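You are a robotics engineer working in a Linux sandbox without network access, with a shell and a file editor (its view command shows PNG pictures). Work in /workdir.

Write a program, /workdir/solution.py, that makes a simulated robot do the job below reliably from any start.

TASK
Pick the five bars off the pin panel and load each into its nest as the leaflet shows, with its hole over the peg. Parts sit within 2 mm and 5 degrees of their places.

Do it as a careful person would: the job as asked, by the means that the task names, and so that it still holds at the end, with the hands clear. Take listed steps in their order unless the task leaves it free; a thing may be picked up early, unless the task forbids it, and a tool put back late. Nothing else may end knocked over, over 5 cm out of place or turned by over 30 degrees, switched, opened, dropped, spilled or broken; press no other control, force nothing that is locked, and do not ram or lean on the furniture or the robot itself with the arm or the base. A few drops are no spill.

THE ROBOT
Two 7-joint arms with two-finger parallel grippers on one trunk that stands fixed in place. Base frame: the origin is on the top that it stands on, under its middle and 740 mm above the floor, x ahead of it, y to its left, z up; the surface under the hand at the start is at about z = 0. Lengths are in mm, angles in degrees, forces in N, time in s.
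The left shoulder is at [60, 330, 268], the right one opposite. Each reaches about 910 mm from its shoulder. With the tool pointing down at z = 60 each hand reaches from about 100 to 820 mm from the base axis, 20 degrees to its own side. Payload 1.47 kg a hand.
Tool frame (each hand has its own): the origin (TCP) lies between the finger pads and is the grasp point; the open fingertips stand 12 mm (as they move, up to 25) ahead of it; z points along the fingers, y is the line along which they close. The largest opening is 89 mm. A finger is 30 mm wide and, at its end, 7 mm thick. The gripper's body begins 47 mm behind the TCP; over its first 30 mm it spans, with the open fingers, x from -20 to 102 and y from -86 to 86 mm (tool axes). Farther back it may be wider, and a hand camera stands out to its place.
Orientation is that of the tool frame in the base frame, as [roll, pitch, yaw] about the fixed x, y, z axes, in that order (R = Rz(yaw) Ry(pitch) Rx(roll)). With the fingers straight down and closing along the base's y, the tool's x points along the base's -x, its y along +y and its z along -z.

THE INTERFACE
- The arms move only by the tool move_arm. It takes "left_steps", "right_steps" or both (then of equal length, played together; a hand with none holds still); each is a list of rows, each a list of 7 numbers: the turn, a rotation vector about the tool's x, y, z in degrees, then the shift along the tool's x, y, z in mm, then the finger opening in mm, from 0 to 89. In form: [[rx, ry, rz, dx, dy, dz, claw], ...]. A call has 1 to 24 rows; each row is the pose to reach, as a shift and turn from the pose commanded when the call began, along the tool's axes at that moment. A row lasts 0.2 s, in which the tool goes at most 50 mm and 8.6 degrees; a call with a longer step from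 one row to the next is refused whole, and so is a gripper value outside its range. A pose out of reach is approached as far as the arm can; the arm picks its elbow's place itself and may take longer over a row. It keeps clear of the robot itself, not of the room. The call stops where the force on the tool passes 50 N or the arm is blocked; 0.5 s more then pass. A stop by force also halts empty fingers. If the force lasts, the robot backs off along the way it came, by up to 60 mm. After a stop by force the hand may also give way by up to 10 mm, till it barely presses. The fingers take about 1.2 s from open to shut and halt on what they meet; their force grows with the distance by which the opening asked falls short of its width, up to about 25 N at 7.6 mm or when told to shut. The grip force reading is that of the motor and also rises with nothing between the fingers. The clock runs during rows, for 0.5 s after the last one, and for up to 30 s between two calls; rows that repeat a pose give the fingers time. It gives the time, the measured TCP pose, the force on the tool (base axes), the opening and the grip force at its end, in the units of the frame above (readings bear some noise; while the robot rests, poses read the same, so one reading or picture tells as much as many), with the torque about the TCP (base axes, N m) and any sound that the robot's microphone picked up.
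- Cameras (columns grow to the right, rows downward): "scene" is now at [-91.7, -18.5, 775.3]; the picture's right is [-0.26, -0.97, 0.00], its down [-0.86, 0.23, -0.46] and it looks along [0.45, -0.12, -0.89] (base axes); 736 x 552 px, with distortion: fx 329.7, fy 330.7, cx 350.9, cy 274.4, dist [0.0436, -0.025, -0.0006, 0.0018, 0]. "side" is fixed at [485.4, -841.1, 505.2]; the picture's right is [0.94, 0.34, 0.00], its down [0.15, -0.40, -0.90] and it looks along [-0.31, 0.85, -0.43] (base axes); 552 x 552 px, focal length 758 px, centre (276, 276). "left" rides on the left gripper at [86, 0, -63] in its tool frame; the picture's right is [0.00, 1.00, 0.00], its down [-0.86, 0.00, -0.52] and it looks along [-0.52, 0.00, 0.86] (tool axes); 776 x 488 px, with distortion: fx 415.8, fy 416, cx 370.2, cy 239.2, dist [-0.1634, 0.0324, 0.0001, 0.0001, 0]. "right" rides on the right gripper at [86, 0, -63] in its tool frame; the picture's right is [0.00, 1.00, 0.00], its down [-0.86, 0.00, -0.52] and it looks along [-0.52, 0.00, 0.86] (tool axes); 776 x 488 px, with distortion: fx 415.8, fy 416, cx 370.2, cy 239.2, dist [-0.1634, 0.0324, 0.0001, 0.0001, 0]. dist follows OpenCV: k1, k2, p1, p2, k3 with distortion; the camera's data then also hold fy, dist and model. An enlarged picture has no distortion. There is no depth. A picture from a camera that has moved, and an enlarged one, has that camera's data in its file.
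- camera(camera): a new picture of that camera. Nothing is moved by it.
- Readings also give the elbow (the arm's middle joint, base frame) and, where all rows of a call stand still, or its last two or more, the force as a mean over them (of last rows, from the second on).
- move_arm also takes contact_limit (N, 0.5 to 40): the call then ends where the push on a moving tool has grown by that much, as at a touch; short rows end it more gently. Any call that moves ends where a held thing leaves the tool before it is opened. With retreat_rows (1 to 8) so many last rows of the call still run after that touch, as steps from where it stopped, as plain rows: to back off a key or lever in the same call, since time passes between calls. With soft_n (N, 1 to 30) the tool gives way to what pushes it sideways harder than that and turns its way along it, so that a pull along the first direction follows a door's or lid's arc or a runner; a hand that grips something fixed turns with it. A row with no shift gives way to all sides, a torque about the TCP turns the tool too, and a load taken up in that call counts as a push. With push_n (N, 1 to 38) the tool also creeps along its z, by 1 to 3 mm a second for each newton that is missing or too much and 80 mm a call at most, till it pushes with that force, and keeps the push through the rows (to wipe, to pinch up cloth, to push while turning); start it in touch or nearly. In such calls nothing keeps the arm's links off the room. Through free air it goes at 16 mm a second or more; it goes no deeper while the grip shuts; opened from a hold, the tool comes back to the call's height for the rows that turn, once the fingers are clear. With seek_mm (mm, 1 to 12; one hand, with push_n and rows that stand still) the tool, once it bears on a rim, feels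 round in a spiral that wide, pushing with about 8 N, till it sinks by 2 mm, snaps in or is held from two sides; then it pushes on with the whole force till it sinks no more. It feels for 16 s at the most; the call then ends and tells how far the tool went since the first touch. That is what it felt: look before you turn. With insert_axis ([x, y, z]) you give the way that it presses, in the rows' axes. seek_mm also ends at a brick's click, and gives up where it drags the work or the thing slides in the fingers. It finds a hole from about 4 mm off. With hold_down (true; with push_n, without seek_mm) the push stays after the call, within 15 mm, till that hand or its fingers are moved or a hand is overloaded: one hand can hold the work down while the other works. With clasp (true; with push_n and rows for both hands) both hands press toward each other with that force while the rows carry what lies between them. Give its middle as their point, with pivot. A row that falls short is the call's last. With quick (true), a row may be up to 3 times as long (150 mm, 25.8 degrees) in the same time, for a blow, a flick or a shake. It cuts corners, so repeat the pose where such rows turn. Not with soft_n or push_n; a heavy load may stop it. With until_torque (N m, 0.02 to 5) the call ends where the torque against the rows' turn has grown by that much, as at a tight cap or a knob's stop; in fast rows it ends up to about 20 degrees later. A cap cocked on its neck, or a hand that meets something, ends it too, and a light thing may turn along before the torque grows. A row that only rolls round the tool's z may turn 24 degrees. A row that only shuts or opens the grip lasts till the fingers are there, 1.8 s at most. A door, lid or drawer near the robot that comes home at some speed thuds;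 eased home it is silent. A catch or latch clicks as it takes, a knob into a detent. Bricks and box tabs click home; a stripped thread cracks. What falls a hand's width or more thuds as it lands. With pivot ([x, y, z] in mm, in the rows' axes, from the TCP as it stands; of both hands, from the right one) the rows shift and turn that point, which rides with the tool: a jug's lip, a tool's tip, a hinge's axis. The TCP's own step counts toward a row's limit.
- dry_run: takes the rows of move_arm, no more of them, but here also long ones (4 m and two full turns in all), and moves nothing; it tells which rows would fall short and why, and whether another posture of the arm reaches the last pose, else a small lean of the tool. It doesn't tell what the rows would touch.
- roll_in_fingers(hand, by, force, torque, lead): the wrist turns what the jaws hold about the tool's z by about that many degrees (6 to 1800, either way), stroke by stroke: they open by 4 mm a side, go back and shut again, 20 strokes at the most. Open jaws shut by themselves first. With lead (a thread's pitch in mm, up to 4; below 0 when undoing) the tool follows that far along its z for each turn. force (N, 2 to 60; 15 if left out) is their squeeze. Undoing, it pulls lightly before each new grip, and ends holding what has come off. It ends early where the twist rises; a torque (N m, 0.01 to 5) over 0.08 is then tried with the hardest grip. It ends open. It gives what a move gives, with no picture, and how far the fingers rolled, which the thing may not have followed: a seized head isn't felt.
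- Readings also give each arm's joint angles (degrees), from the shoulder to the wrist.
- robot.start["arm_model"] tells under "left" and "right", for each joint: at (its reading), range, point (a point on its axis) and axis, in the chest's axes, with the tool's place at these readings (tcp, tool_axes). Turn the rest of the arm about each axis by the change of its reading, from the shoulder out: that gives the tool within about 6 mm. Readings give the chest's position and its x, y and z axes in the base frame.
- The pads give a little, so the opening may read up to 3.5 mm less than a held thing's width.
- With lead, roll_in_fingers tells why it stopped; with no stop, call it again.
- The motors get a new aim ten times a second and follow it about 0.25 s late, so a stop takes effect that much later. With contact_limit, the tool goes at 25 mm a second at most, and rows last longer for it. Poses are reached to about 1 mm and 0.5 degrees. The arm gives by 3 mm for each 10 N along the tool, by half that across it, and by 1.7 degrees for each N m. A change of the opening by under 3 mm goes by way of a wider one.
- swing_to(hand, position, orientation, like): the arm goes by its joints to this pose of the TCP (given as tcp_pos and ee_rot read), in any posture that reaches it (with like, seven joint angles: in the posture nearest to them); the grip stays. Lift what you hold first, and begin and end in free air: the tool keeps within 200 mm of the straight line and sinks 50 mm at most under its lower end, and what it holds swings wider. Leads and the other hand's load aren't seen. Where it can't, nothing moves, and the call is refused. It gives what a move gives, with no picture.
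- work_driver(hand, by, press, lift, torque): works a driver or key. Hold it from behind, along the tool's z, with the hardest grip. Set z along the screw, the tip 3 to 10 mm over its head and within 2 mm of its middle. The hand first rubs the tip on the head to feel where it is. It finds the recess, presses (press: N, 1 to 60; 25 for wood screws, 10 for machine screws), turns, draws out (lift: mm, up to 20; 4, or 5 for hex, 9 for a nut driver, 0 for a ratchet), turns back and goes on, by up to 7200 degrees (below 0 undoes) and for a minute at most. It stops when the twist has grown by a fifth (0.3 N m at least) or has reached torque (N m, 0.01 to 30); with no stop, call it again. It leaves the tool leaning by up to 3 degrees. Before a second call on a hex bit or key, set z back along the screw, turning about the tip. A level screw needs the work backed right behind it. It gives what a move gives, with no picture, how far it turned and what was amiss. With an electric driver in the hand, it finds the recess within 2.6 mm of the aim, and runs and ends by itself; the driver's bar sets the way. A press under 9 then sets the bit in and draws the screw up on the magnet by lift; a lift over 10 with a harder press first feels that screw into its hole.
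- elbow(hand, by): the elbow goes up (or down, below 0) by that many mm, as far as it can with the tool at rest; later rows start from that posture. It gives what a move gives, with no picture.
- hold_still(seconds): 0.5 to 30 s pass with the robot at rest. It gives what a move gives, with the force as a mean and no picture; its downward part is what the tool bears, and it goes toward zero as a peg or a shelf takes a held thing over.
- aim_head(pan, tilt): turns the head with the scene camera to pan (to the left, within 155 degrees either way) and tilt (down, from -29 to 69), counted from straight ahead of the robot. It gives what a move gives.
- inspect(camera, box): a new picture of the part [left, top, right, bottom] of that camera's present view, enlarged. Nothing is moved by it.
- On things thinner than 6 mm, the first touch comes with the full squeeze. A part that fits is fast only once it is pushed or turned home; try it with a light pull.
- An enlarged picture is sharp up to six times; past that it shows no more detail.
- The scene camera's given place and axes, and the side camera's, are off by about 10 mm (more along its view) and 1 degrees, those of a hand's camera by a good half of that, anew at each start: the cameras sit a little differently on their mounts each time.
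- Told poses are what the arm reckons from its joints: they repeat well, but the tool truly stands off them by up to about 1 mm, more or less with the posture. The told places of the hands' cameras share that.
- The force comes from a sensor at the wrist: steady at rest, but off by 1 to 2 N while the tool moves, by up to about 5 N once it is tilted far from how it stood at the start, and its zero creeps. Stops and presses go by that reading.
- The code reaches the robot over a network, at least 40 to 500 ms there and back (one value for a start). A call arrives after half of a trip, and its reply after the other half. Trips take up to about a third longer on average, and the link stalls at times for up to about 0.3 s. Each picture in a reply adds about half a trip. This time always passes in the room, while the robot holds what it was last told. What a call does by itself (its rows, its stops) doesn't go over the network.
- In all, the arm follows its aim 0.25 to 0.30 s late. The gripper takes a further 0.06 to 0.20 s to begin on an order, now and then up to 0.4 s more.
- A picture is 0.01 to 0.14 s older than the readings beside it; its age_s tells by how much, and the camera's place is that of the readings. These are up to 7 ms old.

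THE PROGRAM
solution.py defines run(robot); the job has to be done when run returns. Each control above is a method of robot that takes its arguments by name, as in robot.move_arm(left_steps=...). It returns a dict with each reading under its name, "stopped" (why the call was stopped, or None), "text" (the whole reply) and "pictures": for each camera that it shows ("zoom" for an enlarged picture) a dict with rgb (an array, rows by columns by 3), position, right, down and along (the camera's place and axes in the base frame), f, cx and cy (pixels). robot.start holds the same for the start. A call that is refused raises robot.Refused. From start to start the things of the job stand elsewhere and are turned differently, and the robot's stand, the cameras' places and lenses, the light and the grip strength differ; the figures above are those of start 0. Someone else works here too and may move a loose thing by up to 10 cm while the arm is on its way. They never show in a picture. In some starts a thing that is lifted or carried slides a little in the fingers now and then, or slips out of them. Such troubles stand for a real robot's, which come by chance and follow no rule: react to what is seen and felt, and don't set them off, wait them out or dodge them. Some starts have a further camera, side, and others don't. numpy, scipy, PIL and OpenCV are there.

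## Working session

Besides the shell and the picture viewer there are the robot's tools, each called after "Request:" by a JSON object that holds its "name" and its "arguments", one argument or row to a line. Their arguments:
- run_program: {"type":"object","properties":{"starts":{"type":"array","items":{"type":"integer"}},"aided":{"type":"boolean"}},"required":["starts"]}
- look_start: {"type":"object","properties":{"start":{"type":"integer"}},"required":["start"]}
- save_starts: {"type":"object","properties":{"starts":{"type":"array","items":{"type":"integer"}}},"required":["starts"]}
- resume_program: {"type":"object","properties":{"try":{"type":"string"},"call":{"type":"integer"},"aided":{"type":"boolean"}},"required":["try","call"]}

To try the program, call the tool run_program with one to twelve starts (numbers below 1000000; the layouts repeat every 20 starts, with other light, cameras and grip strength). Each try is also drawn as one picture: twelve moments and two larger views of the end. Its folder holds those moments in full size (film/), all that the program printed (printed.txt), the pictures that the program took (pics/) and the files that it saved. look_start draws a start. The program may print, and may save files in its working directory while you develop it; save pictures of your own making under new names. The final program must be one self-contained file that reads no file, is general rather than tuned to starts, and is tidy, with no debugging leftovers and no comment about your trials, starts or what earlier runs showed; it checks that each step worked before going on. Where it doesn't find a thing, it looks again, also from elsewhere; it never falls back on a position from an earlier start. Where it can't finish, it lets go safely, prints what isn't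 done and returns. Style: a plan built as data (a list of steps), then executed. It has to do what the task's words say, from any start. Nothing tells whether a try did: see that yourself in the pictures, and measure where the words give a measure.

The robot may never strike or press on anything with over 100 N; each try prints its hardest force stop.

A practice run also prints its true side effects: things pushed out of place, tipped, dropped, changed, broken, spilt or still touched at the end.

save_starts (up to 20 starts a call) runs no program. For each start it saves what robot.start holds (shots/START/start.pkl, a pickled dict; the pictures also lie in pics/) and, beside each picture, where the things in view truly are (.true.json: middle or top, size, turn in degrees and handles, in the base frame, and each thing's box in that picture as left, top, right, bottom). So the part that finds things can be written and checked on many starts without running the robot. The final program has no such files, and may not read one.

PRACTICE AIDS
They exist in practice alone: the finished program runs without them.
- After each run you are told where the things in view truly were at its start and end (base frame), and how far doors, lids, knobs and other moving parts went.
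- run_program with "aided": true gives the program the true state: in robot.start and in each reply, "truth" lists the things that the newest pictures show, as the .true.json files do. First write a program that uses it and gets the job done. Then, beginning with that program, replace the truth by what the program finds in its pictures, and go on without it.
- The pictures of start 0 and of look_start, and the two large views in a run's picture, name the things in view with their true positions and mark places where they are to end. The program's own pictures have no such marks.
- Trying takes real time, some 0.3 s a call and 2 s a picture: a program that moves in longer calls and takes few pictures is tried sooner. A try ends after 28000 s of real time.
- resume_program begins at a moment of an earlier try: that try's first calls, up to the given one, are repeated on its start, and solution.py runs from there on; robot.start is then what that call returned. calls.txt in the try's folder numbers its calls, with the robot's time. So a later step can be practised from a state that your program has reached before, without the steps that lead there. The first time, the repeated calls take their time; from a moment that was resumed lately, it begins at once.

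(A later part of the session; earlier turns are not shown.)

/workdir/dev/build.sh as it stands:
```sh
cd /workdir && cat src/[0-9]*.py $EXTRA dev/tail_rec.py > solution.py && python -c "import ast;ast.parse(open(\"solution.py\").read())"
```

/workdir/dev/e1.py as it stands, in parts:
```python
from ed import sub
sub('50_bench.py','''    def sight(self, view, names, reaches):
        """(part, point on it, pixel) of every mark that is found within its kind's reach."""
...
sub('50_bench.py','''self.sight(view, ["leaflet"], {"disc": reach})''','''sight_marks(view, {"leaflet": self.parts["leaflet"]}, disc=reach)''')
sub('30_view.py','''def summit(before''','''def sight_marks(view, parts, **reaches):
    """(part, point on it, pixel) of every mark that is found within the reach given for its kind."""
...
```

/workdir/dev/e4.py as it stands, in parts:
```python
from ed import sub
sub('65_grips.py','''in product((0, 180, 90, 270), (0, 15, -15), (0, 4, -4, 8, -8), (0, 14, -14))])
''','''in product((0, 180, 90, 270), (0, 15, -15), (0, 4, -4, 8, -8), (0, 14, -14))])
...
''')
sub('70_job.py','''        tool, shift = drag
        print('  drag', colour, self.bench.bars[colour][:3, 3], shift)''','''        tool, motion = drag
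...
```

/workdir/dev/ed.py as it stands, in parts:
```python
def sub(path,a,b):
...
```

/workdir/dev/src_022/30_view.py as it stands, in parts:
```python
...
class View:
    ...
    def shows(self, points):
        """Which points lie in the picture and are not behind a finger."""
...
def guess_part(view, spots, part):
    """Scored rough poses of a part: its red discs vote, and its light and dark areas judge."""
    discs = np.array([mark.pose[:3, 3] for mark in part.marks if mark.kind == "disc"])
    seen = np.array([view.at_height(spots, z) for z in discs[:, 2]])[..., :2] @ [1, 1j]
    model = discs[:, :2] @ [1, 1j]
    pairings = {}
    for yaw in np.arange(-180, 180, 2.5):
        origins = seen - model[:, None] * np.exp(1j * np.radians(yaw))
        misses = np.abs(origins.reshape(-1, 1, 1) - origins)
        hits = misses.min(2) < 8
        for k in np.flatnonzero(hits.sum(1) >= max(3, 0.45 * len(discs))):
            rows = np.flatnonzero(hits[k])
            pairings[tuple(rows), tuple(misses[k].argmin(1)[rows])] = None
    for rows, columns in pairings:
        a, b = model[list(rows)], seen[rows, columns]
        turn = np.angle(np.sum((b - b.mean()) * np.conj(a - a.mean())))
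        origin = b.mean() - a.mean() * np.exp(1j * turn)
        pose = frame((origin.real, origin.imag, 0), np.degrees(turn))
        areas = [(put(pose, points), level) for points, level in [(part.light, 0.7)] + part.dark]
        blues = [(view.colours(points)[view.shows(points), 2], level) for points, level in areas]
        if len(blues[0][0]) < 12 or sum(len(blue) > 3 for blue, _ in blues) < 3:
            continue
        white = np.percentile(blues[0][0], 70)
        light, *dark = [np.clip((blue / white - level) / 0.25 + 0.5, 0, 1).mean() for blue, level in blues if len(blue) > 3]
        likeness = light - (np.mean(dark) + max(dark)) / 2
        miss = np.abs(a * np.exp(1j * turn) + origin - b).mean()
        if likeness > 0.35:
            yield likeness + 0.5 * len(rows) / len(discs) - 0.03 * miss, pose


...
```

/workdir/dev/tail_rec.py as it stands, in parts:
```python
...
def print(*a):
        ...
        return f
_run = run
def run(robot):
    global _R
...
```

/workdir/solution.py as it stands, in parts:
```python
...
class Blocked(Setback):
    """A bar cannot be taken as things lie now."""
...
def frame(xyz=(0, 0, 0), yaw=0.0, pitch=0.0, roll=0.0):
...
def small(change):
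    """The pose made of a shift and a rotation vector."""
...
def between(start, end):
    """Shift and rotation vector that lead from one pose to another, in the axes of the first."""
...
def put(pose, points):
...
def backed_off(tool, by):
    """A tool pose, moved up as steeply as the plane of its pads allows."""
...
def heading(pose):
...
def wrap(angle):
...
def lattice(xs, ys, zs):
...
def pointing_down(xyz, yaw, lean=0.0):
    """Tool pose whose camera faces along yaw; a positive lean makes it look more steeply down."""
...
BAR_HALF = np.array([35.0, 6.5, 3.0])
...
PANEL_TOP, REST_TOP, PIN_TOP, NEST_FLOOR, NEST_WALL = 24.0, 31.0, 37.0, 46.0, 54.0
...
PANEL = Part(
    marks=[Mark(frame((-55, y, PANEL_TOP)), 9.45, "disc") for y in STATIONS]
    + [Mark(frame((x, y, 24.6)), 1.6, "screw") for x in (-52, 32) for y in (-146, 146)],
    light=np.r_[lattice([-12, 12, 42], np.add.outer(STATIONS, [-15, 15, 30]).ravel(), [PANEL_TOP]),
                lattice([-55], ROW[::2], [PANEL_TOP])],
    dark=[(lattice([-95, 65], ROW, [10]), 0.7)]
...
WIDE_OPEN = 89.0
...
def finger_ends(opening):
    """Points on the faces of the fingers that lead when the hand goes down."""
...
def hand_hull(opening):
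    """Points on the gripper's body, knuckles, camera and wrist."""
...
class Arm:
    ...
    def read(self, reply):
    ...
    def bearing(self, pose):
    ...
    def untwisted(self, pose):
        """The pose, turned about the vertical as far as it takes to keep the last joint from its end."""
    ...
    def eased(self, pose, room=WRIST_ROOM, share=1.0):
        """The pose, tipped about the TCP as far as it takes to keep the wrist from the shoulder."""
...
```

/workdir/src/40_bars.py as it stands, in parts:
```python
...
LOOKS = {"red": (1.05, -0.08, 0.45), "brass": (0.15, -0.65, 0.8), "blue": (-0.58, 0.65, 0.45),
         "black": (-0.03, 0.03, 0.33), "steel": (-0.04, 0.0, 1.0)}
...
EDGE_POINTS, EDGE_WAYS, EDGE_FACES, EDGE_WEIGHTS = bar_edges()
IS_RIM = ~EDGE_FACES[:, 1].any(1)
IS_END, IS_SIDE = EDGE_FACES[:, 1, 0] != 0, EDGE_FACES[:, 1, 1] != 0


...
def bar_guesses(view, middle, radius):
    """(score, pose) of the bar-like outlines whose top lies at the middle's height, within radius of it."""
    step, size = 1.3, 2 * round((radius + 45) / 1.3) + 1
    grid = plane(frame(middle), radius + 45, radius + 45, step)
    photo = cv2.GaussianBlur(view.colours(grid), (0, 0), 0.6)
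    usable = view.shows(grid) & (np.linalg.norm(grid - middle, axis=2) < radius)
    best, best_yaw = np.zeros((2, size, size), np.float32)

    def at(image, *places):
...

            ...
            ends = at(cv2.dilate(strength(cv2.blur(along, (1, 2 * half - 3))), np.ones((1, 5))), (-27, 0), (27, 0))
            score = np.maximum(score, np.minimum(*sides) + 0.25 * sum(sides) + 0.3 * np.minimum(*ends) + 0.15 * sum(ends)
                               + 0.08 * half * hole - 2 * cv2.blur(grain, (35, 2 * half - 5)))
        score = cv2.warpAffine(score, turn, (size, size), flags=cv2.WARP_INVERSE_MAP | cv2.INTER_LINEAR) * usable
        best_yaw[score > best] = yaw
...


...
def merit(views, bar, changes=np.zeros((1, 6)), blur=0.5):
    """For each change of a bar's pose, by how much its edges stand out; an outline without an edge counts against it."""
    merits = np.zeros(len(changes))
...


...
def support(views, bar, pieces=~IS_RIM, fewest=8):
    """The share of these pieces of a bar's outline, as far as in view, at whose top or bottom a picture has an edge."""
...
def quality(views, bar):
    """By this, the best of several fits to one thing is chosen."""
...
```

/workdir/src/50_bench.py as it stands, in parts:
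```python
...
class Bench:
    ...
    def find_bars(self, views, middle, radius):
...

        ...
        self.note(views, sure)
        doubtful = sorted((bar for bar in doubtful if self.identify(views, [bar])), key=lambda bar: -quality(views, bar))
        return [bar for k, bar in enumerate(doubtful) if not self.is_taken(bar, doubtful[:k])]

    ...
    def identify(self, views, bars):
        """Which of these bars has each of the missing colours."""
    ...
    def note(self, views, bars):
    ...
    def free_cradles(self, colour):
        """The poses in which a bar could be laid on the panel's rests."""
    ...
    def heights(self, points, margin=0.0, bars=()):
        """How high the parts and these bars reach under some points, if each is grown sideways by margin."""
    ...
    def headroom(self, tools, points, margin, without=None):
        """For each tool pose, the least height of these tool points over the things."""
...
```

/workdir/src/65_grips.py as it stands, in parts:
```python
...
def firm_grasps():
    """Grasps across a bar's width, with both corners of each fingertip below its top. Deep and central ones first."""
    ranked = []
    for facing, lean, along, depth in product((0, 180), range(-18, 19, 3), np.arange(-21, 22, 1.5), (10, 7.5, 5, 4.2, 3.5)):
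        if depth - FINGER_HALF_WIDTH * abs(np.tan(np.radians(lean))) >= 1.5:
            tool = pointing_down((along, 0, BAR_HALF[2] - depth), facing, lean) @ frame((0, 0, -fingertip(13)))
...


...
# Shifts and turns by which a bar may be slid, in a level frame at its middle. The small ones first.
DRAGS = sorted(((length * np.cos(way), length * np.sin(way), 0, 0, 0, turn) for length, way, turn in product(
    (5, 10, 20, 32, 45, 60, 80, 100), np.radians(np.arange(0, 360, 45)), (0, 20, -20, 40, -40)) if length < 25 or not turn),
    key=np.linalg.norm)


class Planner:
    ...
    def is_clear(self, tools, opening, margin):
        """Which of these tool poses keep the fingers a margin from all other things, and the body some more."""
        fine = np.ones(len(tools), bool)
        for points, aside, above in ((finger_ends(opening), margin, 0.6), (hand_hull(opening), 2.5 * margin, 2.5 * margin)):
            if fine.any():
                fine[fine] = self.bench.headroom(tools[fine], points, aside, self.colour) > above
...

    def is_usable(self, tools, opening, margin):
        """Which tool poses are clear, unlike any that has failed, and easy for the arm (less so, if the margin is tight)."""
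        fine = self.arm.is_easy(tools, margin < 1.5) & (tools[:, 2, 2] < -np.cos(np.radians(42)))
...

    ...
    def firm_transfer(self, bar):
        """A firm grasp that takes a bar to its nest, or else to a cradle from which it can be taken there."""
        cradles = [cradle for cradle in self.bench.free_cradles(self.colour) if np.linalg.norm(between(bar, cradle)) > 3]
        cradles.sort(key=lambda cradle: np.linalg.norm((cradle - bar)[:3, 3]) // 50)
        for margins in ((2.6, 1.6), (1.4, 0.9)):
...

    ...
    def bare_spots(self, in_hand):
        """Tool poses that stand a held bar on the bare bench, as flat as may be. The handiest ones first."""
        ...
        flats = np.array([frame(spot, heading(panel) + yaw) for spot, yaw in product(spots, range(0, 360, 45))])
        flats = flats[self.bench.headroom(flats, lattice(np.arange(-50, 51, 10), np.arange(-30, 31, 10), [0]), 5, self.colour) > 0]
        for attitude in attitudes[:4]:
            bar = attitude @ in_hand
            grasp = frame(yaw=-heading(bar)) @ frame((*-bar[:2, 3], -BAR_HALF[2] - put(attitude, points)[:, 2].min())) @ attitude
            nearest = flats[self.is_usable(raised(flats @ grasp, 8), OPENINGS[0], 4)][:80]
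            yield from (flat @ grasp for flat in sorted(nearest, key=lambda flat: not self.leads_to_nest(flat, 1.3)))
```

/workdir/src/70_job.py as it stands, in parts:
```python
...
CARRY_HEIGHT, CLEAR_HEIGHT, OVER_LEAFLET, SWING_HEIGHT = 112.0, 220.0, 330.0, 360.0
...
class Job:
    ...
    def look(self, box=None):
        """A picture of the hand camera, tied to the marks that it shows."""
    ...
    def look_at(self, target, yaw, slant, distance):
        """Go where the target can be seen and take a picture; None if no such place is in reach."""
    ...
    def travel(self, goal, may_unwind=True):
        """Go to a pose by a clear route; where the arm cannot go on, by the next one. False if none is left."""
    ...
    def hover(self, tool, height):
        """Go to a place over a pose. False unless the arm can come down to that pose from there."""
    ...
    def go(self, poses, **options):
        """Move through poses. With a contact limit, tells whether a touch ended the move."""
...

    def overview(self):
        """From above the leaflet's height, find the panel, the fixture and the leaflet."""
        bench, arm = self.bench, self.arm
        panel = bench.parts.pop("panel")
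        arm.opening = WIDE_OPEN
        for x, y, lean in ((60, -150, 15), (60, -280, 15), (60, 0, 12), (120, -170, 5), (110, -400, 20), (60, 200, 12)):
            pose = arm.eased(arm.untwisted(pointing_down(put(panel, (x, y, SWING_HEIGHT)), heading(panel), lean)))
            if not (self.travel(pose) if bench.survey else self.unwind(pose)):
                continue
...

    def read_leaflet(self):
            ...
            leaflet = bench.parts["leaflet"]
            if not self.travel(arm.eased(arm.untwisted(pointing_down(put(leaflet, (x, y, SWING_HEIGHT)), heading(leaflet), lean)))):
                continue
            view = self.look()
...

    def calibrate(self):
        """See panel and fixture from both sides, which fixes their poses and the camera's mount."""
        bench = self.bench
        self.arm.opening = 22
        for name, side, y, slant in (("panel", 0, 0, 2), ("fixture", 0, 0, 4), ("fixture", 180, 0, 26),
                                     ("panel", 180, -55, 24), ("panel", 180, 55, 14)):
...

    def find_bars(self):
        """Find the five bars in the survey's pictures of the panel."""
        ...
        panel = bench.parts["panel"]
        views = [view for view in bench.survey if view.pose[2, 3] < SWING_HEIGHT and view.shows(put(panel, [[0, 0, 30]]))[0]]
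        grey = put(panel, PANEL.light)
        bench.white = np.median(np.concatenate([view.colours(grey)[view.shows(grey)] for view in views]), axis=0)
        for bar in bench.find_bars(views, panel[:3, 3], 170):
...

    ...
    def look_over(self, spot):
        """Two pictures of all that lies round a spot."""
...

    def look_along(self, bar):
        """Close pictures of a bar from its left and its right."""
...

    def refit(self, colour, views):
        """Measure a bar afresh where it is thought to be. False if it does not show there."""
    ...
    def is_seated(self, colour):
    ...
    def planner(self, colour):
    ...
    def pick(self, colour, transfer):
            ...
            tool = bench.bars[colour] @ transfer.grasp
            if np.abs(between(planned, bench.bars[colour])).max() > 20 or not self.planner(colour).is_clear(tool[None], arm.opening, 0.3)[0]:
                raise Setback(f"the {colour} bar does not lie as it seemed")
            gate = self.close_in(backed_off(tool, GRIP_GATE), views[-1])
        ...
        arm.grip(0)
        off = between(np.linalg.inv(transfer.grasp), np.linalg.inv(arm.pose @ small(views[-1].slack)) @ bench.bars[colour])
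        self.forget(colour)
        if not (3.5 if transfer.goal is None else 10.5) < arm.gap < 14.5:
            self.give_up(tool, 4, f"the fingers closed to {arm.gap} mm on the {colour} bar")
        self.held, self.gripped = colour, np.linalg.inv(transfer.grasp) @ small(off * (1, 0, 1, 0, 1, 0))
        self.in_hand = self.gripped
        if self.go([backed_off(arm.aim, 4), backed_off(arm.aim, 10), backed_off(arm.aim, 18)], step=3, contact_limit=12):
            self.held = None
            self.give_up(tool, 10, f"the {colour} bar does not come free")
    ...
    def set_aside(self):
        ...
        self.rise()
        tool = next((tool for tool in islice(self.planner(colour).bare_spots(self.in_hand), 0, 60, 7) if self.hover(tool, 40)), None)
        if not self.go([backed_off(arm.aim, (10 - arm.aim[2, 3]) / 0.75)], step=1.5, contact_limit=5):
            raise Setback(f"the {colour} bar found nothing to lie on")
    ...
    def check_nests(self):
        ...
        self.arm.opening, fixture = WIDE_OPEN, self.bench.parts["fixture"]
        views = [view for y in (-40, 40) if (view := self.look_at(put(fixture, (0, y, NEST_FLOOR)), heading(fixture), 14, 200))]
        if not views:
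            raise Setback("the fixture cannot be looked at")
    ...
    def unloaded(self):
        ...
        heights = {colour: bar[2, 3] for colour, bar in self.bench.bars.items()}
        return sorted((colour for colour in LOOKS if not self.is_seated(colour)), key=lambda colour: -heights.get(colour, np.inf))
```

```bash
cd /workdir/dev; python - <<'E'
from ed import sub
sub('40_bars.py','''IS_RIM = ~EDGE_FACES[:, 1].any(1)
IS_END, IS_SIDE = EDGE_FACES[:, 1, 0] != 0, EDGE_FACES[:, 1, 1] != 0
''','''IS_RIM, IS_SIDE = ~EDGE_FACES[:, 1].any(1), EDGE_FACES[:, 1, 1] != 0
''')
sub('30_view.py','''        light, *dark = [np.clip((blue / white - level) / 0.25 + 0.5, 0, 1).mean() for blue, level in blues if len(blue) > 3]
''','''        light, *dark = [np.clip((blue / white - level) / 0.25 + 0.5, 0, 1).mean()
                        for blue, level in blues if len(blue) > 3]
''')
sub('40_bars.py','''            score = np.maximum(score, np.minimum(*sides) + 0.25 * sum(sides) + 0.3 * np.minimum(*ends) + 0.15 * sum(ends)
                               + 0.08 * half * hole - 2 * cv2.blur(grain, (35, 2 * half - 5)))
''','''            outline = np.minimum(*sides) + 0.25 * sum(sides) + 0.3 * np.minimum(*ends) + 0.15 * sum(ends)
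            score = np.maximum(score, outline + 0.08 * half * hole - 2 * cv2.blur(grain, (35, 2 * half - 5)))
''')
sub('40_bars.py','by how much its edges stand out; an outline without an edge counts against it.','by how much its edges stand out; missing edges count against it.')
sub('50_bench.py','''        doubtful = sorted((bar for bar in doubtful if self.identify(views, [bar])), key=lambda bar: -quality(views, bar))
''','''        doubtful = [bar for bar in doubtful if self.identify(views, [bar])]
        doubtful.sort(key=lambda bar: -quality(views, bar))
''')
sub('65_grips.py','''    ranked = []
    for facing, lean, along, depth in product((0, 180), range(-18, 19, 3), np.arange(-21, 22, 1.5), (10, 7.5, 5, 4.2, 3.5)):
''','''    ranked, depths = [], (10, 7.5, 5, 4.2, 3.5)
    for facing, lean, along, depth in product((0, 180), range(-18, 19, 3), np.arange(-21, 22, 1.5), depths):
''')
sub('65_grips.py','''DRAGS = sorted(((length * np.cos(way), length * np.sin(way), 0, 0, 0, turn) for length, way, turn in product(
    (5, 10, 20, 32, 45, 60, 80, 100), np.radians(np.arange(0, 360, 45)), (0, 20, -20, 40, -40)) if length < 25 or not turn),
    key=np.linalg.norm)
''','''DRAGS = sorted(((length * np.cos(way), length * np.sin(way), 0, 0, 0, turn)
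                for length, way in product((5, 10, 20, 32, 45, 60, 80, 100), np.radians(np.arange(0, 360, 45)))
                for turn in (0, 20, -20, 40, -40) if length < 25 or not turn), key=np.linalg.norm)
''')
sub('65_grips.py','''        fine = np.ones(len(tools), bool)
        for points, aside, above in ((finger_ends(opening), margin, 0.6), (hand_hull(opening), 2.5 * margin, 2.5 * margin)):
''','''        fine, more = np.ones(len(tools), bool), 2.5 * margin
        for points, aside, above in ((finger_ends(opening), margin, 0.6), (hand_hull(opening), more, more)):
''')
sub('65_grips.py','Which tool poses are clear, unlike any that has failed, and easy for the arm (less so, if the margin is tight).','Which tool poses are clear, unlike any that has failed, and easy for the arm (less so at a tight margin).')
sub('65_grips.py','''        cradles = [cradle for cradle in self.bench.free_cradles(self.colour) if np.linalg.norm(between(bar, cradle)) > 3]
''','''        cradles = [pose for pose in self.bench.free_cradles(self.colour) if np.linalg.norm(between(bar, pose)) > 3]
''')
sub('65_grips.py','''        flats = flats[self.bench.headroom(flats, lattice(np.arange(-50, 51, 10), np.arange(-30, 31, 10), [0]), 5, self.colour) > 0]
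''','''        patch = lattice(np.arange(-50, 51, 10), np.arange(-30, 31, 10), [0])
        flats = flats[self.bench.headroom(flats, patch, 5, self.colour) > 0]
''')
sub('65_grips.py','''            bar = attitude @ in_hand
            grasp = frame(yaw=-heading(bar)) @ frame((*-bar[:2, 3], -BAR_HALF[2] - put(attitude, points)[:, 2].min())) @ attitude
''','''            bar, lowest = attitude @ in_hand, put(attitude, points)[:, 2].min()
            grasp = frame(yaw=-heading(bar)) @ frame((*-bar[:2, 3], -BAR_HALF[2] - lowest)) @ attitude
''')
sub('70_job.py','''            pose = arm.eased(arm.untwisted(pointing_down(put(panel, (x, y, SWING_HEIGHT)), heading(panel), lean)))
''','''            pose = self.high_over(panel, x, y, lean)
''')
sub('70_job.py','''        bench, arm = self.bench, self.arm
        panel = bench.parts.pop("panel")
        arm.opening = WIDE_OPEN
''','''        bench, self.arm.opening = self.bench, WIDE_OPEN
        panel = bench.parts.pop("panel")
''')
sub('70_job.py','''    def overview(self):
''','''    def high_over(self, part, x, y, lean):
        """A tool pose above the leaflet's height, at a place in a part's frame."""
        return self.arm.eased(self.arm.untwisted(pointing_down(put(part, (x, y, SWING_HEIGHT)), heading(part), lean)))

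    def overview(self):
''')
sub('70_job.py','''        bench, arm = self.bench, self.arm
        for x, y, lean in ((20, -70, 4), (0, -130, 0), (40, -10, 8)):
''','''        bench = self.bench
        for x, y, lean in ((20, -70, 4), (0, -130, 0), (40, -10, 8)):
''')
sub('70_job.py','''            if not self.travel(arm.eased(arm.untwisted(pointing_down(put(leaflet, (x, y, SWING_HEIGHT)), heading(leaflet), lean)))):
''','''            if not self.travel(self.high_over(leaflet, x, y, lean)):
''')
sub('70_job.py','''        views = [view for view in bench.survey if view.pose[2, 3] < SWING_HEIGHT and view.shows(put(panel, [[0, 0, 30]]))[0]]
        grey = put(panel, PANEL.light)
''','''        middle, grey = put(panel, [[0, 0, 30]]), put(panel, PANEL.light)
        views = [view for view in bench.survey if view.pose[2, 3] < SWING_HEIGHT and view.shows(middle).all()]
''')
s=open('/workdir/src/70_job.py').read()
a=s.index('    def look_along('); b=s.index('    def refit(')
s=s[:a]+'''    def examine(self, lead, views):
        """Add close pictures from the left and the right of what may be a bar, and note it if it is one."""
        place = lead[:3, 3]
        easiest = self.arm.bearing(frame(place)) + 180
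        yaw = easiest + wrap(2 * (heading(lead) - easiest)) / 2
        for side in (-1, 1):
            targets = put(frame(place, yaw), lattice([0], side * np.array([90, 45, 0]), [0]))
            views = views + list(islice(filter(None, (self.look_at(target, yaw, 12, 165) for target in targets)), 1))
        best = self.bench.find_bars(views, place, 30)[:1]
        self.bench.note(views, [bar for bar in best if support(views, bar) > 0.68])

    def search(self, colour):
        """Look for a bar where it was last, then ever farther from there. What is in doubt gets a closer look."""
        bench, last = self.bench, np.r_[self.last_seen[colour][:2], 25]
        grid = put(bench.parts["panel"], lattice([-10, 130, -140], np.arange(-605, 300, 170), [25]))
        grid = grid[np.linalg.norm((grid - self.arm.base)[:, :2], axis=1) < 620]
        self.arm.opening = WIDE_OPEN
        for spot in [last, *sorted(grid, key=lambda spot: np.linalg.norm(spot - last))]:
            if bench.heights(spot[None])[0] > 100:
                continue
            views, missing = self.look_over(spot), bench.missing()
            leads = bench.find_bars(views, spot, 125)
            for tilted in [other for other in missing if other in bench.bars and bench.bars[other][2, 2] < 0.999]:
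                self.examine(bench.bars.pop(tilted), views)
            for lead in leads[:3]:
                if colour not in bench.bars:
                    self.examine(lead, views)
            if colour in bench.bars:
                return
        raise Blocked(f"the {colour} bar is not to be seen")

'''+s[b:]
open('/workdir/src/70_job.py','w').write(s)
sub('70_job.py','''            if np.abs(between(planned, bench.bars[colour])).max() > 20 or not self.planner(colour).is_clear(tool[None], arm.opening, 0.3)[0]:
''','''            has_room = self.planner(colour).is_clear(tool[None], arm.opening, 0.3)[0]
            if not has_room or np.abs(between(planned, bench.bars[colour])).max() > 20:
''')
sub('70_job.py','''        off = between(np.linalg.inv(transfer.grasp), np.linalg.inv(arm.pose @ small(views[-1].slack)) @ bench.bars[colour])
''','''        meant = np.linalg.inv(transfer.grasp)
        off = between(meant, np.linalg.inv(arm.pose @ small(views[-1].slack)) @ bench.bars[colour])
''')
sub('70_job.py','''        self.held, self.gripped = colour, np.linalg.inv(transfer.grasp) @ small(off * (1, 0, 1, 0, 1, 0))
        self.in_hand = self.gripped
        if self.go([backed_off(arm.aim, 4), backed_off(arm.aim, 10), backed_off(arm.aim, 18)], step=3, contact_limit=12):
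''','''        self.held, self.gripped = colour, meant @ small(off * (1, 0, 1, 0, 1, 0))
        self.in_hand = self.gripped
        if self.go([backed_off(arm.aim, by) for by in (4, 10, 18)], step=3, contact_limit=12):
''')
sub('70_job.py','''        tool = next((tool for tool in islice(self.planner(colour).bare_spots(self.in_hand), 0, 60, 7) if self.hover(tool, 40)), None)
''','''        for tool in islice(self.planner(colour).bare_spots(self.in_hand), 0, 60, 7):
            if self.hover(tool, 40):
                break
''')
sub('70_job.py','''        views = [view for y in (-40, 40) if (view := self.look_at(put(fixture, (0, y, NEST_FLOOR)), heading(fixture), 14, 200))]
''','''        targets = put(fixture, lattice([0], [-40, 40], [NEST_FLOOR]))
        views = [view for target in targets if (view := self.look_at(target, heading(fixture), 14, 200))]
''')
sub('70_job.py','''        return sorted((colour for colour in LOOKS if not self.is_seated(colour)), key=lambda colour: -heights.get(colour, np.inf))
''','''        loose = [colour for colour in LOOKS if not self.is_seated(colour)]
        return sorted(loose, key=lambda colour: -heights.get(colour, np.inf))
''')
s=open('/workdir/dev/tail_rec.py').read()
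s=s.replace("_run = run\n",'''def _d(T): return None if T is None else (T[:3, 3].round(1).tolist(), Rotation.from_matrix(T[:3, :3]).as_euler('xyz', degrees=True).round().tolist())
def _wrap(name, before=None, after=None):
    f = getattr(Job, name)
    def g(j, *a, **k):
        if before: print('  ', name, *before(j, *a))
        r = f(j, *a, **k)
        if after: print('   ', name, *after(j, r, *a))
        return r
    setattr(Job, name, g)
_wrap('pick', lambda j, c, t: (c, _d(j.bench.bars[c]), 'tip', put(t.grasp, [0, 0, 24.7]), 'lean', round(np.degrees(np.arcsin(t.grasp[0, 2]))), t.opening, 'to', _d(t.goal)), lambda j, r, c, t: (between(np.linalg.inv(t.grasp), j.gripped), j.arm.gap))
_wrap('refit', None, lambda j, r, c, v: (c, r, _d(j.bench.bars[c]), round(support(v, j.bench.bars[c], IS_SIDE), 2), round(support(v, j.bench.bars[c], ~IS_SIDE, 2), 2)))
_wrap('look_in_hand', None, lambda j, r: (between(j.gripped, j.in_hand), len(r.sightings)))
_wrap('lower', None, lambda j, r, g, by, lim: (round(r, 1), 'of', by))
_wrap('examine', lambda j, l, v: (_d(l),), lambda j, r, l, v: (j.bench.missing(),))
_wrap('look_over', lambda j, s: (s,))
_wrap('search', None, lambda j, r, c: (c, _d(j.bench.bars[c])))
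_wrap('set_aside', None, lambda j, r: (_d(j.arm.aim),))
_wrap('drag', lambda j, c: (c, _d(j.bench.bars[c])))
_run = run
''')
open('/workdir/dev/tail_rec.py','w').write(s)
E
cd ..; awk 'length>120{print FILENAME":"FNR": "length": "$0}' src/*.py; cat > dev/final.sh <<'E'
cd /workdir && cat src/[0-9]*.py > solution.py && python -c "import ast;ast.parse(open('solution.py').read())"
E
sh dev/final.sh; sed -n '/def set_aside/,/def drag/p' solution.py
```

```text
    def set_aside(self):
        """Set the held bar down by touch on a bare spot of the bench, so that it comes to lie flat."""
        arm, colour = self.arm, self.held
        self.rise()
        for tool in islice(self.planner(colour).bare_spots(self.in_hand), 0, 60, 7):
            if self.hover(tool, 40):
                break
        if not self.go([backed_off(arm.aim, (10 - arm.aim[2, 3]) / 0.75)], step=1.5, contact_limit=5):
            raise Setback(f"the {colour} bar found nothing to lie on")
        self.last_seen[colour], self.held = (arm.pose @ self.in_hand)[:3, 3], None
        self.go([raised(arm.aim, 1.5)])
        arm.grip(arm.gap + 4)
        self.go([arm.aim @ frame((0, 0, -24))], step=4)

    def drag(self, colour):
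```

```bash
cd /workdir; EXTRA=dev/drop.py sh dev/build.sh
```

```text
(no output)
```

Request:
{"name": "run_program", "arguments": {
  "starts": [122,124,126,133]
}}

```text
start 122: the program ran to its end; ended at 1007 s after 657 calls; force stops 0; side effects: none; picture: runs/026_start122/film.png
truly, at the start (base frame, mm): drilled brass bar middle [170.0, -145.0, 32.0], turned 131.0 degrees; drilled black bar middle [110.0, -89.0, 27.0], turned -28.0 degrees; drilled blue bar middle [223.0, -234.0, 27.0], turned -43.0 degrees; drilled steel bar middle [144.0, -119.0, 27.0], turned 131.0 degrees; drilled red bar middle [205.0, -198.0, 34.0], turned 135.0 degrees; leaflet middle [437.0, -111.0, 133.0], turned -28.0 degrees
truly, at the end (base frame, mm): drilled brass bar middle [328.0, -316.0, 49.0], turned 135.0 degrees; drilled black bar middle [370.0, -358.0, 49.0], turned -45.0 degrees; drilled blue bar middle [413.0, -401.0, 49.0], turned -45.0 degrees; drilled steel bar middle [455.0, -443.0, 49.0], turned -45.0 degrees; drilled red bar middle [498.0, -486.0, 49.0], turned 135.0 degrees; leaflet middle [437.0, -111.0, 133.0], turned -28.0 degrees
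DROP red [208.0, -196.1, 111.8]
the red bar has left the fingers; trying again
the brass bar has left the fingers; trying again
DROP brass [162.3, -149.2, 111.9]
the brass bar has left the fingers; trying again
the brass bar has left the fingers; trying again
the brass bar has left the fingers; trying again
the brass bar has left the fingers; trying again
DROP blue [230.8, -226.4, 111.5]
the blue bar has left the fingers; trying again
DROP black [105.4, -97.9, 112.1]
the black bar has left the fingers; trying again
DROP steel [137.5, -124.9, 101.2]
the steel bar has left the fingers; trying again
the steel bar has left the fingers; trying again
the steel bar does not lie as it seemed; trying again
all five bars are in their nests

start 124: the program ran to its end; ended at 651 s after 408 calls; force stops 0; side effects: none; picture: runs/026_start124/film.png
truly, at the start (base frame, mm): drilled brass bar middle [205.0, 75.0, 34.0], turned 90.0 degrees; drilled black bar middle [212.0, 169.0, 27.0], turned -84.0 degrees; drilled blue bar middle [196.0, -19.0, 27.0], turned -95.0 degrees; drilled steel bar middle [205.0, 135.0, 34.0], turned 90.0 degrees; drilled red bar middle [205.0, 36.0, 27.0], turned 91.0 degrees; leaflet middle [489.0, -142.0, 133.0], turned -102.0 degrees
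truly, at the end (base frame, mm): drilled brass bar middle [209.0, -155.0, 49.0], turned -90.0 degrees; drilled black bar middle [208.0, -215.0, 49.0], turned -90.0 degrees; drilled blue bar middle [207.0, -275.0, 49.0], turned -90.0 degrees; drilled steel bar middle [208.0, -334.0, 49.0], turned -90.0 degrees; drilled red bar middle [209.0, -395.0, 49.0], turned -90.0 degrees; leaflet middle [489.0, -142.0, 133.0], turned -102.0 degrees
DROP brass [204.7, 75.3, 112.0]
the brass bar has left the fingers; trying again
DROP steel [198.3, 135.4, 101.6]
the steel bar has left the fingers; trying again
DROP blue [212.6, -274.6, 110.2]
the blue bar has left the fingers; trying again
DROP red [206.0, 37.3, 111.8]
the red bar has left the fingers; trying again
all five bars are in their nests

start 126: the program ran to its end; ended at 821 s after 519 calls; force stops 0; side effects: none; picture: runs/026_start126/film.png
truly, at the start (base frame, mm): drilled brass bar middle [193.0, -4.0, 27.0], turned 77.0 degrees; drilled black bar middle [190.0, 97.0, 33.0], turned -85.0 degrees; drilled blue bar middle [205.0, -145.0, 34.0], turned -90.0 degrees; drilled steel bar middle [205.0, 35.0, 34.0], turned 90.0 degrees; drilled red bar middle [213.0, -53.0, 27.0], turned 92.0 degrees; leaflet middle [500.0, -296.0, 133.0], turned -75.0 degrees
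truly, at the end (base frame, mm): drilled brass bar middle [208.0, -255.0, 49.0], turned -90.0 degrees; drilled black bar middle [207.0, -315.0, 49.0], turned -90.0 degrees; drilled blue bar middle [209.0, -375.0, 49.0], turned -90.0 degrees; drilled steel bar middle [209.0, -435.0, 49.0], turned 90.0 degrees; drilled red bar middle [209.0, -496.0, 49.0], turned -90.0 degrees; leaflet middle [500.0, -296.0, 133.0], turned -75.0 degrees
DROP steel [205.6, -187.3, 348.7]
the steel bar has left the fingers; trying again
DROP black [210.5, 95.1, 67.6]
the black bar has left the fingers; trying again
DROP red [209.7, -425.9, 351.0]
the red bar has left the fingers; trying again
DROP brass [197.1, 35.8, 112.2]
the brass bar has left the fingers; trying again
all five bars are in their nests

start 133: the program ran to its end; ended at 795 s after 417 calls; force stops 0; side effects: none; picture: runs/026_start133/film.png
truly, at the start (base frame, mm): drilled brass bar middle [198.0, -120.0, 34.0], turned 135.0 degrees; drilled black bar middle [113.0, -35.0, 34.0], turned -45.0 degrees; drilled blue bar middle [267.0, -190.0, 27.0], turned -44.0 degrees; drilled steel bar middle [161.0, -101.0, 27.0], turned 139.0 degrees; drilled red bar middle [240.0, -163.0, 34.0], turned 135.0 degrees; leaflet middle [436.0, -33.0, 133.0], turned -59.0 degrees
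truly, at the end (base frame, mm): drilled brass bar middle [363.0, -281.0, 49.0], turned 135.0 degrees; drilled black bar middle [405.0, -323.0, 49.0], turned -45.0 degrees; drilled blue bar middle [447.0, -366.0, 49.0], turned -45.0 degrees; drilled steel bar middle [490.0, -408.0, 49.0], turned -45.0 degrees; drilled red bar middle [533.0, -451.0, 49.0], turned -45.0 degrees; leaflet middle [436.0, -33.0, 133.0], turned -59.0 degrees
DROP brass [198.4, -119.5, 112.6]
the brass bar has left the fingers; trying again
DROP black [113.4, -35.4, 101.1]
the black bar has left the fingers; trying again
DROP red [240.4, -162.6, 112.1]
the red bar has left the fingers; trying again
DROP steel [167.5, -94.5, 111.8]
the steel bar has left the fingers; trying again
all five bars are in their nests
```

```bash
cd /workdir; sed -n '1,140p' runs/026_start122/debug.txt | cut -c1-210 | grep -v look_in_hand
```

```text
25    pick red ([205.5, -198.0, 33.9], [0.0, 0.0, -135.0]) tip [ 0.  0. -7.] lean 6 22.0 to ([497.3, -486.1, 49.0], [0.0, 0.0, 45.0])
30     refit red True ([205.5, -198.1, 33.9], [0.0, -0.0, -135.0]) 1.0 1.0
32     refit red True ([205.7, -198.2, 33.9], [0.0, -0.0, -135.0]) 1.0 1.0
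33     lower 15.5 of 15.0
36     pick [0.32 0.   0.56 0.   0.19 0.  ] 12.8
39 DROP red [208.0, -196.1, 111.8]
39 the red bar has left the fingers; trying again
39    look_over [ 208.  -196.1   25. ]
45    examine ([216.0, -190.1, 32.4], [0.0, 9.0, -125.0])
51     examine []
51     search red ([216.0, -190.1, 32.3], [2.0, 9.0, -125.0])
51    pick red ([216.0, -190.1, 32.3], [2.0, 9.0, -125.0]) tip [10.5  0.  -4.5] lean 12 22.0 to ([209.0, -194.6, 34.0], [0.0, 0.0, -135.0])
55     refit red True ([216.2, -190.2, 32.3], [2.0, 9.0, -125.0]) 1.0 0.87
60     refit red True ([216.2, -190.3, 32.3], [2.0, 9.0, -125.0]) 1.0 0.86
62     lower 14.5 of 15.0
65     pick [-0.04  0.   -0.56  0.   -0.01  0.  ] 12.8
85     lower 11.1 of 14.0
89     refit red True ([209.0, -194.3, 33.9], [-0.0, 0.0, -135.0]) 1.0 1.0
90    pick red ([209.0, -194.3, 33.9], [-0.0, 0.0, -135.0]) tip [ 1.5  0.  -7. ] lean 6 22.0 to ([497.3, -486.1, 49.0], [0.0, 0.0, 45.0])
94     refit red True ([209.1, -194.2, 33.9], [-0.0, 0.0, -135.0]) 1.0 1.0
98     refit red True ([209.2, -194.3, 33.9], [-0.0, 0.0, -135.0]) 1.0 1.0
99     lower 14.7 of 15.0
102     pick [ 1.48  0.   -0.4   0.   -0.2   0.  ] 12.8
119     lower 11.9 of 14.0
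123     refit red True ([497.5, -486.4, 49.0], [-0.0, -0.0, 45.0]) 0.93 0.75
123    pick brass ([170.7, -145.3, 31.8], [-2.0, 9.0, -139.0]) tip [10.5  0.  -2. ] lean 12 22.0 to ([166.6, -152.2, 34.0], [0.0, 0.0, -135.0])
130     refit brass True ([170.7, -145.4, 31.8], [-2.0, 9.0, -139.0]) 1.0 0.88
133     refit brass True ([170.7, -145.4, 31.9], [-2.0, 9.0, -139.0]) 1.0 0.88
137     lower 15.5 of 15.0
140 the brass bar has left the fingers; trying again
140    look_over [ 165.3 -152.1   25. ]
148    examine ([171.3, -143.7, 31.8], [3.0, 8.0, -146.0])
155     examine []
155     search brass ([171.3, -143.5, 32.3], [0.0, 9.0, -146.0])
155    pick brass ([171.3, -143.5, 32.3], [0.0, 9.0, -146.0]) tip [10.5  0.  -2. ] lean 9 18.0 to ([166.6, -152.2, 34.0], [0.0, 0.0, -135.0])
159     refit brass True ([171.3, -143.5, 32.3], [0.0, 9.0, -146.0]) 1.0 1.0
161     refit brass True ([171.3, -143.5, 32.2], [0.0, 9.0, -146.0]) 1.0 0.97
162     lower 14.4 of 15.0
166 DROP brass [162.3, -149.2, 111.9]
166 the brass bar has left the fingers; trying again
166    look_over [ 162.3 -149.2   25. ]
172    examine ([171.4, -143.2, 31.9], [4.0, 11.0, -147.0])
179     examine []
179     search brass ([172.3, -142.5, 32.3], [1.0, 9.0, -148.0])
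179    pick brass ([172.3, -142.5, 32.3], [1.0, 9.0, -148.0]) tip [12.   0.   0.2] lean 12 20.0 to None
183     refit brass True ([172.3, -142.7, 32.3], [1.0, 9.0, -148.0]) 1.0 1.0
185     refit brass True ([172.3, -142.6, 32.3], [1.0, 9.0, -148.0]) 1.0 1.0
190     lower 15.4 of 15.0
193     pick [ 0.59  0.    0.61  0.   -0.08  0.  ] 13.2
203     set_aside ([172.5, -9.0, 52.7], [180.0, 10.0, 135.0])
204    look_over [170.47  -6.9   25.  ]
210    examine ([170.0, -7.0, 3.0], [-9.0, -1.0, -44.0])
216     examine []
216     search brass ([170.3, -7.0, 2.9], [-0.0, -0.0, -44.0])
216    pick brass ([170.3, -7.0, 2.9], [-0.0, -0.0, -44.0]) tip [ 0.  0. -2.] lean 0 22.0 to ([327.7, -316.2, 49.0], [0.0, 0.0, 45.0])
220     refit brass True ([170.3, -6.8, 2.9], [-0.0, -0.0, -44.0]) 1.0 1.0
225     refit brass True ([170.3, -6.8, 2.9], [-0.0, -0.0, -44.0]) 1.0 1.0
226     lower 14.9 of 15.0
228    [stop 227] stopped in row 7 (right hand): the held thing left the tool; the commanded pose is now the measured one
228 the brass bar has left the fingers; trying again
229    look_over [169.7  -6.1  25. ]
235    examine ([171.2, -7.4, 2.8], [-9.0, -1.0, -41.0])
241     examine []
241     search brass ([171.6, -7.4, 2.9], [-0.0, -0.0, -42.0])
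241    pick brass ([171.6, -7.4, 2.9], [-0.0, -0.0, -42.0]) tip [ 0.  0. -2.] lean 0 22.0 to ([327.7, -316.2, 49.0], [0.0, 0.0, 45.0])
245     refit brass True ([171.6, -7.3, 2.9], [-0.0, -0.0, -42.0]) 1.0 1.0
250     refit brass True ([171.5, -7.3, 3.0], [-0.0, -0.0, -42.0]) 1.0 1.0
255     lower 14.0 of 15.0
258     pick [ 0.22  0.   -0.98  0.    0.35  0.  ] 12.8
262    [stop 261] stopped in row 23 (right hand): the held thing left the tool; the commanded pose is now the measured one
262 the brass bar has left the fingers; trying again
262    look_over [ 162.9 -155.    25. ]
271    examine ([149.0, -159.0, 21.5], [8.0, -1.0, 132.0])
277     examine []
277     search brass ([150.5, -154.1, 30.4], [1.0, -6.0, 129.0])
277    pick brass ([150.5, -154.1, 30.4], [1.0, -6.0, 129.0]) tip [-3.   -0.34  0.94] lean -6 22.5 to None
283     refit brass True ([150.5, -154.3, 30.4], [1.0, -6.0, 129.0]) 0.92 0.83
285     refit brass True ([150.7, -154.2, 30.5], [2.0, -6.0, 129.0]) 0.96 0.89
287     lower 14.4 of 15.0
290     pick [-0.92  0.   -0.73 -0.   -0.05  0.  ] 13.6
292    [stop 291] stopped in row 22 (right hand): the held thing left the tool; the commanded pose is now the measured one
292 the brass bar has left the fingers; trying again
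293    look_over [155.   10.3  25. ]
299     search brass ([170.9, -33.5, 3.0], [0.0, -0.0, -164.0])
299    pick brass ([170.9, -33.5, 3.0], [0.0, -0.0, -164.0]) tip [ 0.   0.  -1.2] lean -3 22.0 to ([327.7, -316.2, 49.0], [0.0, 0.0, 45.0])
305     refit brass True ([170.9, -33.9, 3.0], [0.0, 0.0, -164.0]) 1.0 1.0
309     refit brass True ([170.7, -34.0, 3.0], [0.0, 0.0, -164.0]) 1.0 1.0
311     lower 14.3 of 15.0
314     pick [-0.03 -0.   -0.68 -0.    0.07 -0.  ] 12.8
326     lower 11.7 of 14.0
330     refit brass True ([328.2, -315.8, 49.0], [0.0, 0.0, 45.0]) 1.0 0.98
330    pick blue ([223.5, -234.2, 27.0], [-0.0, -0.0, 47.0]) tip [ 7.5  0.  -0.5] lean -6 22.0 to ([201.9, -201.7, 34.0], [0.0, 0.0, 45.0])
334     refit blue True ([223.8, -234.3, 27.0], [-0.0, -0.0, 47.0]) 1.0 1.0
337     refit blue True ([223.9, -234.4, 26.9], [-0.0, -0.0, 47.0]) 0.99 1.0
338     lower 15.1 of 15.0
342 DROP blue [230.8, -226.4, 111.5]
342 the blue bar has left the fingers; trying again
342    look_over [ 230.8 -226.4   25. ]
348     search blue ([221.7, -234.5, 26.9], [0.0, -0.0, 51.0])
348    pick blue ([221.7, -234.5, 26.9], [0.0, -0.0, 51.0]) tip [ 9.   0.  -0.5] lean -6 22.0 to ([201.9, -201.7, 34.0], [0.0, 0.0, 45.0])
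352     refit blue True ([221.8, -234.5, 26.9], [0.0, -0.0, 51.0]) 1.0 1.0
356     refit blue True ([221.9, -234.6, 26.9], [0.0, -0.0, 51.0]) 0.98 1.0
359     lower 14.6 of 15.0
362     pick [ 0.14 -0.   -0.43 -0.   -0.11  0.  ] 12.8
374     lower 11.2 of 14.0
378     refit blue True ([201.6, -201.6, 33.9], [-0.0, -0.0, 45.0]) 1.0 1.0
379    pick blue ([201.6, -201.6, 33.9], [-0.0, -0.0, 45.0]) tip [ 1.5  0.  -7. ] lean -6 22.0 to ([412.5, -401.1, 49.0], [0.0, 0.0, 45.0])
383     refit blue True ([201.6, -201.6, 33.9], [0.0, -0.0, 45.0]) 1.0 1.0
386     refit blue True ([201.6, -201.6, 33.9], [-0.0, -0.0, 45.0]) 1.0 1.0
387     lower 14.3 of 15.0
390     pick [-0.42 -0.   -0.7  -0.   -0.04  0.  ] 12.8
403     lower 11.8 of 14.0
407     refit blue True ([413.0, -400.8, 49.0], [0.0, 0.0, 45.0]) 1.0 0.83
407    pick black ([110.7, -89.0, 26.9], [0.0, 0.0, 62.0]) tip [-10.5   0.   -2. ] lean 0 22.0 to ([74.7, -74.3, 34.0], [0.0, 0.0, -135.0])
411     refit black True ([110.6, -89.0, 26.9], [0.0, 0.0, 62.0]) 0.83 1.0
416     refit black True ([110.6, -89.0, 26.9], [0.0, -0.0, 62.0]) 0.87 1.0
418     lower 15.3 of 15.0
421     pick [0.19 0.   0.25 0.   0.09 0.  ] 12.8
426 DROP black [105.4, -97.9, 112.1]
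426 the black bar has left the fingers; trying again
426    look_over [105.4 -97.9  25. ]
431    examine ([101.8, -99.8, 40.8], [-9.0, 5.0, -136.0])
438     examine []
438     search black ([97.5, -104.2, 26.9], [0.0, 0.0, -136.0])
438    pick black ([97.5, -104.2, 26.9], [0.0, 0.0, -136.0]) tip [-4.5  0.  -2. ] lean 0 22.0 to ([78.2, -70.8, 34.0], [0.0, 0.0, 45.0])
442     refit black True ([97.5, -104.2, 26.9], [0.0, 0.0, -136.0]) 1.0 1.0
444     refit black True ([97.6, -104.2, 26.9], [-0.0, 0.0, -136.0]) 1.0 1.0
446     lower 14.0 of 15.0
```

```bash
cd /workdir; grep -v 'look_in_hand\|refit\|lower' runs/026_start126/debug.txt | cut -c1-210 | head -70
```

```text
34    pick blue ([205.1, -144.9, 34.0], [-0.0, -0.0, -0.0]) tip [ 0.   0.  -4.5] lean -12 22.0 to ([207.9, -375.1, 49.0], [0.0, 0.0, -0.0])
45     pick [ 0.14 -0.   -0.34  0.    0.22 -0.  ] 12.7
61    pick steel ([205.2, 34.7, 33.9], [-0.0, 0.0, 180.0]) tip [ 0.  0. -7.] lean -9 22.0 to ([207.8, -435.1, 49.0], [0.0, 0.0, -0.0])
75     pick [-0.31  0.   -0.3   0.    0.15  0.  ] 12.7
79    [dry 78] (row 2: the arm would meet the robot's body; short by 0.0 mm and 9.0 degrees; another posture of the arm reach
81    [dry 80] (row 11: the arm would meet the robot's body; short by 15.0 mm and 1.0 degrees; another posture of the arm rea
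85 DROP steel [205.6, -187.3, 348.7]
85 the steel bar has left the fingers; trying again
85    look_over [ 205.6 -187.3   25. ]
94    examine ([216.0, -113.7, 26.5], [5.0, -1.0, 90.0])
100     examine []
100     search steel ([216.3, -113.7, 26.9], [-0.0, 0.0, 91.0])
100    pick steel ([216.3, -113.7, 26.9], [-0.0, 0.0, 91.0]) tip [-10.5   0.    7.4] lean -36 20.0 to None
112     pick [0.03 0.   0.08 0.   0.18 0.  ] 12.7
120     set_aside ([294.9, -100.3, 53.9], [180.0, 20.0, 90.0])
121    look_over [ 294.97 -104.95   25.  ]
127    examine ([294.9, -104.9, 3.4], [8.0, 0.0, 90.0])
133     examine []
133     search steel ([295.2, -104.9, 3.1], [0.0, 0.0, 90.0])
133    pick steel ([295.2, -104.9, 3.1], [0.0, 0.0, 90.0]) tip [ 3.   0.  -0.5] lean -6 22.0 to ([207.8, -435.1, 49.0], [0.0, 0.0, -0.0])
146     pick [-0.    0.   -0.27  0.    0.24  0.  ] 12.7
166    pick black ([189.9, 96.8, 32.3], [1.0, 9.0, 5.0]) tip [10.5  0.  -2. ] lean 0 22.0 to ([200.2, 94.8, 34.0], [0.0, 0.0, -0.0])
184     pick [-0.22  0.    0.28  0.    0.11  0.  ] 12.7
191 DROP black [210.5, 95.1, 67.6]
191 the black bar has left the fingers; trying again
192    look_over [210.5  95.1  25. ]
198     search black ([198.6, 95.2, 34.0], [-0.0, -0.0, -0.0])
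198    pick black ([198.6, 95.2, 34.0], [-0.0, -0.0, -0.0]) tip [ 1.5  0.  -4.5] lean -12 22.0 to ([208.0, -315.1, 49.0], [0.0, 0.0, -0.0])
215     pick [ 0.13 -0.   -0.16 -0.    0.03 -0.  ] 12.7
231    pick red ([212.8, -52.7, 27.0], [0.0, 0.0, -178.0]) tip [ 3.  0. -2.] lean 0 22.0 to ([207.7, -495.1, 49.0], [0.0, 0.0, -0.0])
242     pick [ 0.62  0.   -0.16  0.   -0.01  0.  ] 13.2
245    [dry 244] (row 5: the arm would meet the robot's body; short by 0.0 mm and 9.0 degrees; another posture of the arm reach
246    [dry 245] (row 13: the arm would meet the robot's body; short by 26.0 mm and 3.0 degrees; another posture of the arm rea
249 DROP red [209.7, -425.9, 351.0]
249 the red bar has left the fingers; trying again
249    look_over [ 209.7 -425.9   25. ]
257    examine ([219.3, -386.7, 51.7], [-22.0, 32.0, -124.0])
258    [dry 257] (row 19: the arm would meet the robot's body; short by 14.0 mm and 0.0 degrees; no clear posture reaches the l
259    [dry 258] (row 14: the arm would meet the robot's body; short by 8.0 mm and 8.0 degrees; no clear posture reaches the la
262    [dry 261] (row 22: the arm would meet the robot's body; short by 28.0 mm and 3.0 degrees; no clear posture reaches the l
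263    [dry 262] (row 19: the arm would meet the robot's body; short by 0.0 mm and 3.0 degrees; no clear posture reaches the la
266    [dry 265] (row 2: the arm would meet the robot's body; short by 24.0 mm and 2.0 degrees; no clear posture reaches the la
269    [dry 268] (row 4: the arm would meet the robot's body; short by 16.0 mm and 0.0 degrees; no clear posture reaches the la
270    [dry 269] (row 4: the arm would meet the robot's body; short by 8.0 mm and 0.0 degrees; no clear posture reaches the las
277     examine []
277     search red ([219.3, -386.6, 51.7], [-20.0, 32.0, -123.0])
277    pick red ([219.3, -386.6, 51.7], [-20.0, 32.0, -123.0]) tip [13.5  0.   5. ] lean 30 20.0 to None
292     pick [-0.17  0.    0.6   0.    0.16  0.  ] 12.7
303     set_aside ([333.4, -467.6, 52.8], [180.0, 20.0, -135.0])
304    look_over [ 335.13 -465.93   25.  ]
312    examine ([335.6, -465.5, 2.4], [5.0, 0.0, 45.0])
318     examine []
318     search red ([336.1, -465.5, 3.4], [-0.0, -0.0, 45.0])
318    pick red ([336.1, -465.5, 3.4], [-0.0, -0.0, 45.0]) tip [ 0.  0. -2.] lean 0 22.0 to ([207.7, -495.1, 49.0], [0.0, 0.0, -0.0])
330     pick [ 0.03  0.   -1.05  0.    0.04  0.  ] 12.7
347    pick brass ([192.9, -4.7, 26.9], [0.0, 0.0, 167.0]) tip [-10.5   0.   -2. ] lean 0 22.0 to ([200.2, 34.8, 34.0], [0.0, 0.0, 180.0])
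360     pick [ 0.4   0.    0.14  0.   -0.15  0.  ] 12.7
379    pick brass ([200.8, 35.6, 34.0], [0.0, -0.0, 180.0]) tip [-1.5  0.  -4.5] lean -12 22.0 to ([208.1, -255.1, 49.0], [0.0, 0.0, -0.0])
394     pick [-0.65  0.   -0.33 -0.    0.31  0.  ] 12.7
398 DROP brass [197.1, 35.8, 112.2]
398 the brass bar has left the fingers; trying again
398    look_over [197.1  35.8  25. ]
406     search brass ([202.5, 31.8, 27.0], [0.0, 0.0, 82.0])
406    pick brass ([202.5, 31.8, 27.0], [0.0, 0.0, 82.0]) tip [10.5 -0.   4.2] lean 24 20.0 to None
418     pick [ 0.16  0.   -0.27 -0.   -0.5   0.  ] 12.7
427     set_aside ([294.8, 38.7, 54.1], [180.0, -20.0, 90.0])
428    look_over [295.03  44.68  25.  ]
434     search brass ([295.3, 44.6, 3.0], [0.0, 0.0, 90.0])
434    pick brass ([295.3, 44.6, 3.0], [0.0, 0.0, 90.0]) tip [ 0.  0. -2.] lean 0 22.0 to ([205.2, 34.8, 34.0], [0.0, 0.0, -0.0])
451     pick [ 0.3   0.   -0.57  0.    0.    0.  ] 12.7
```

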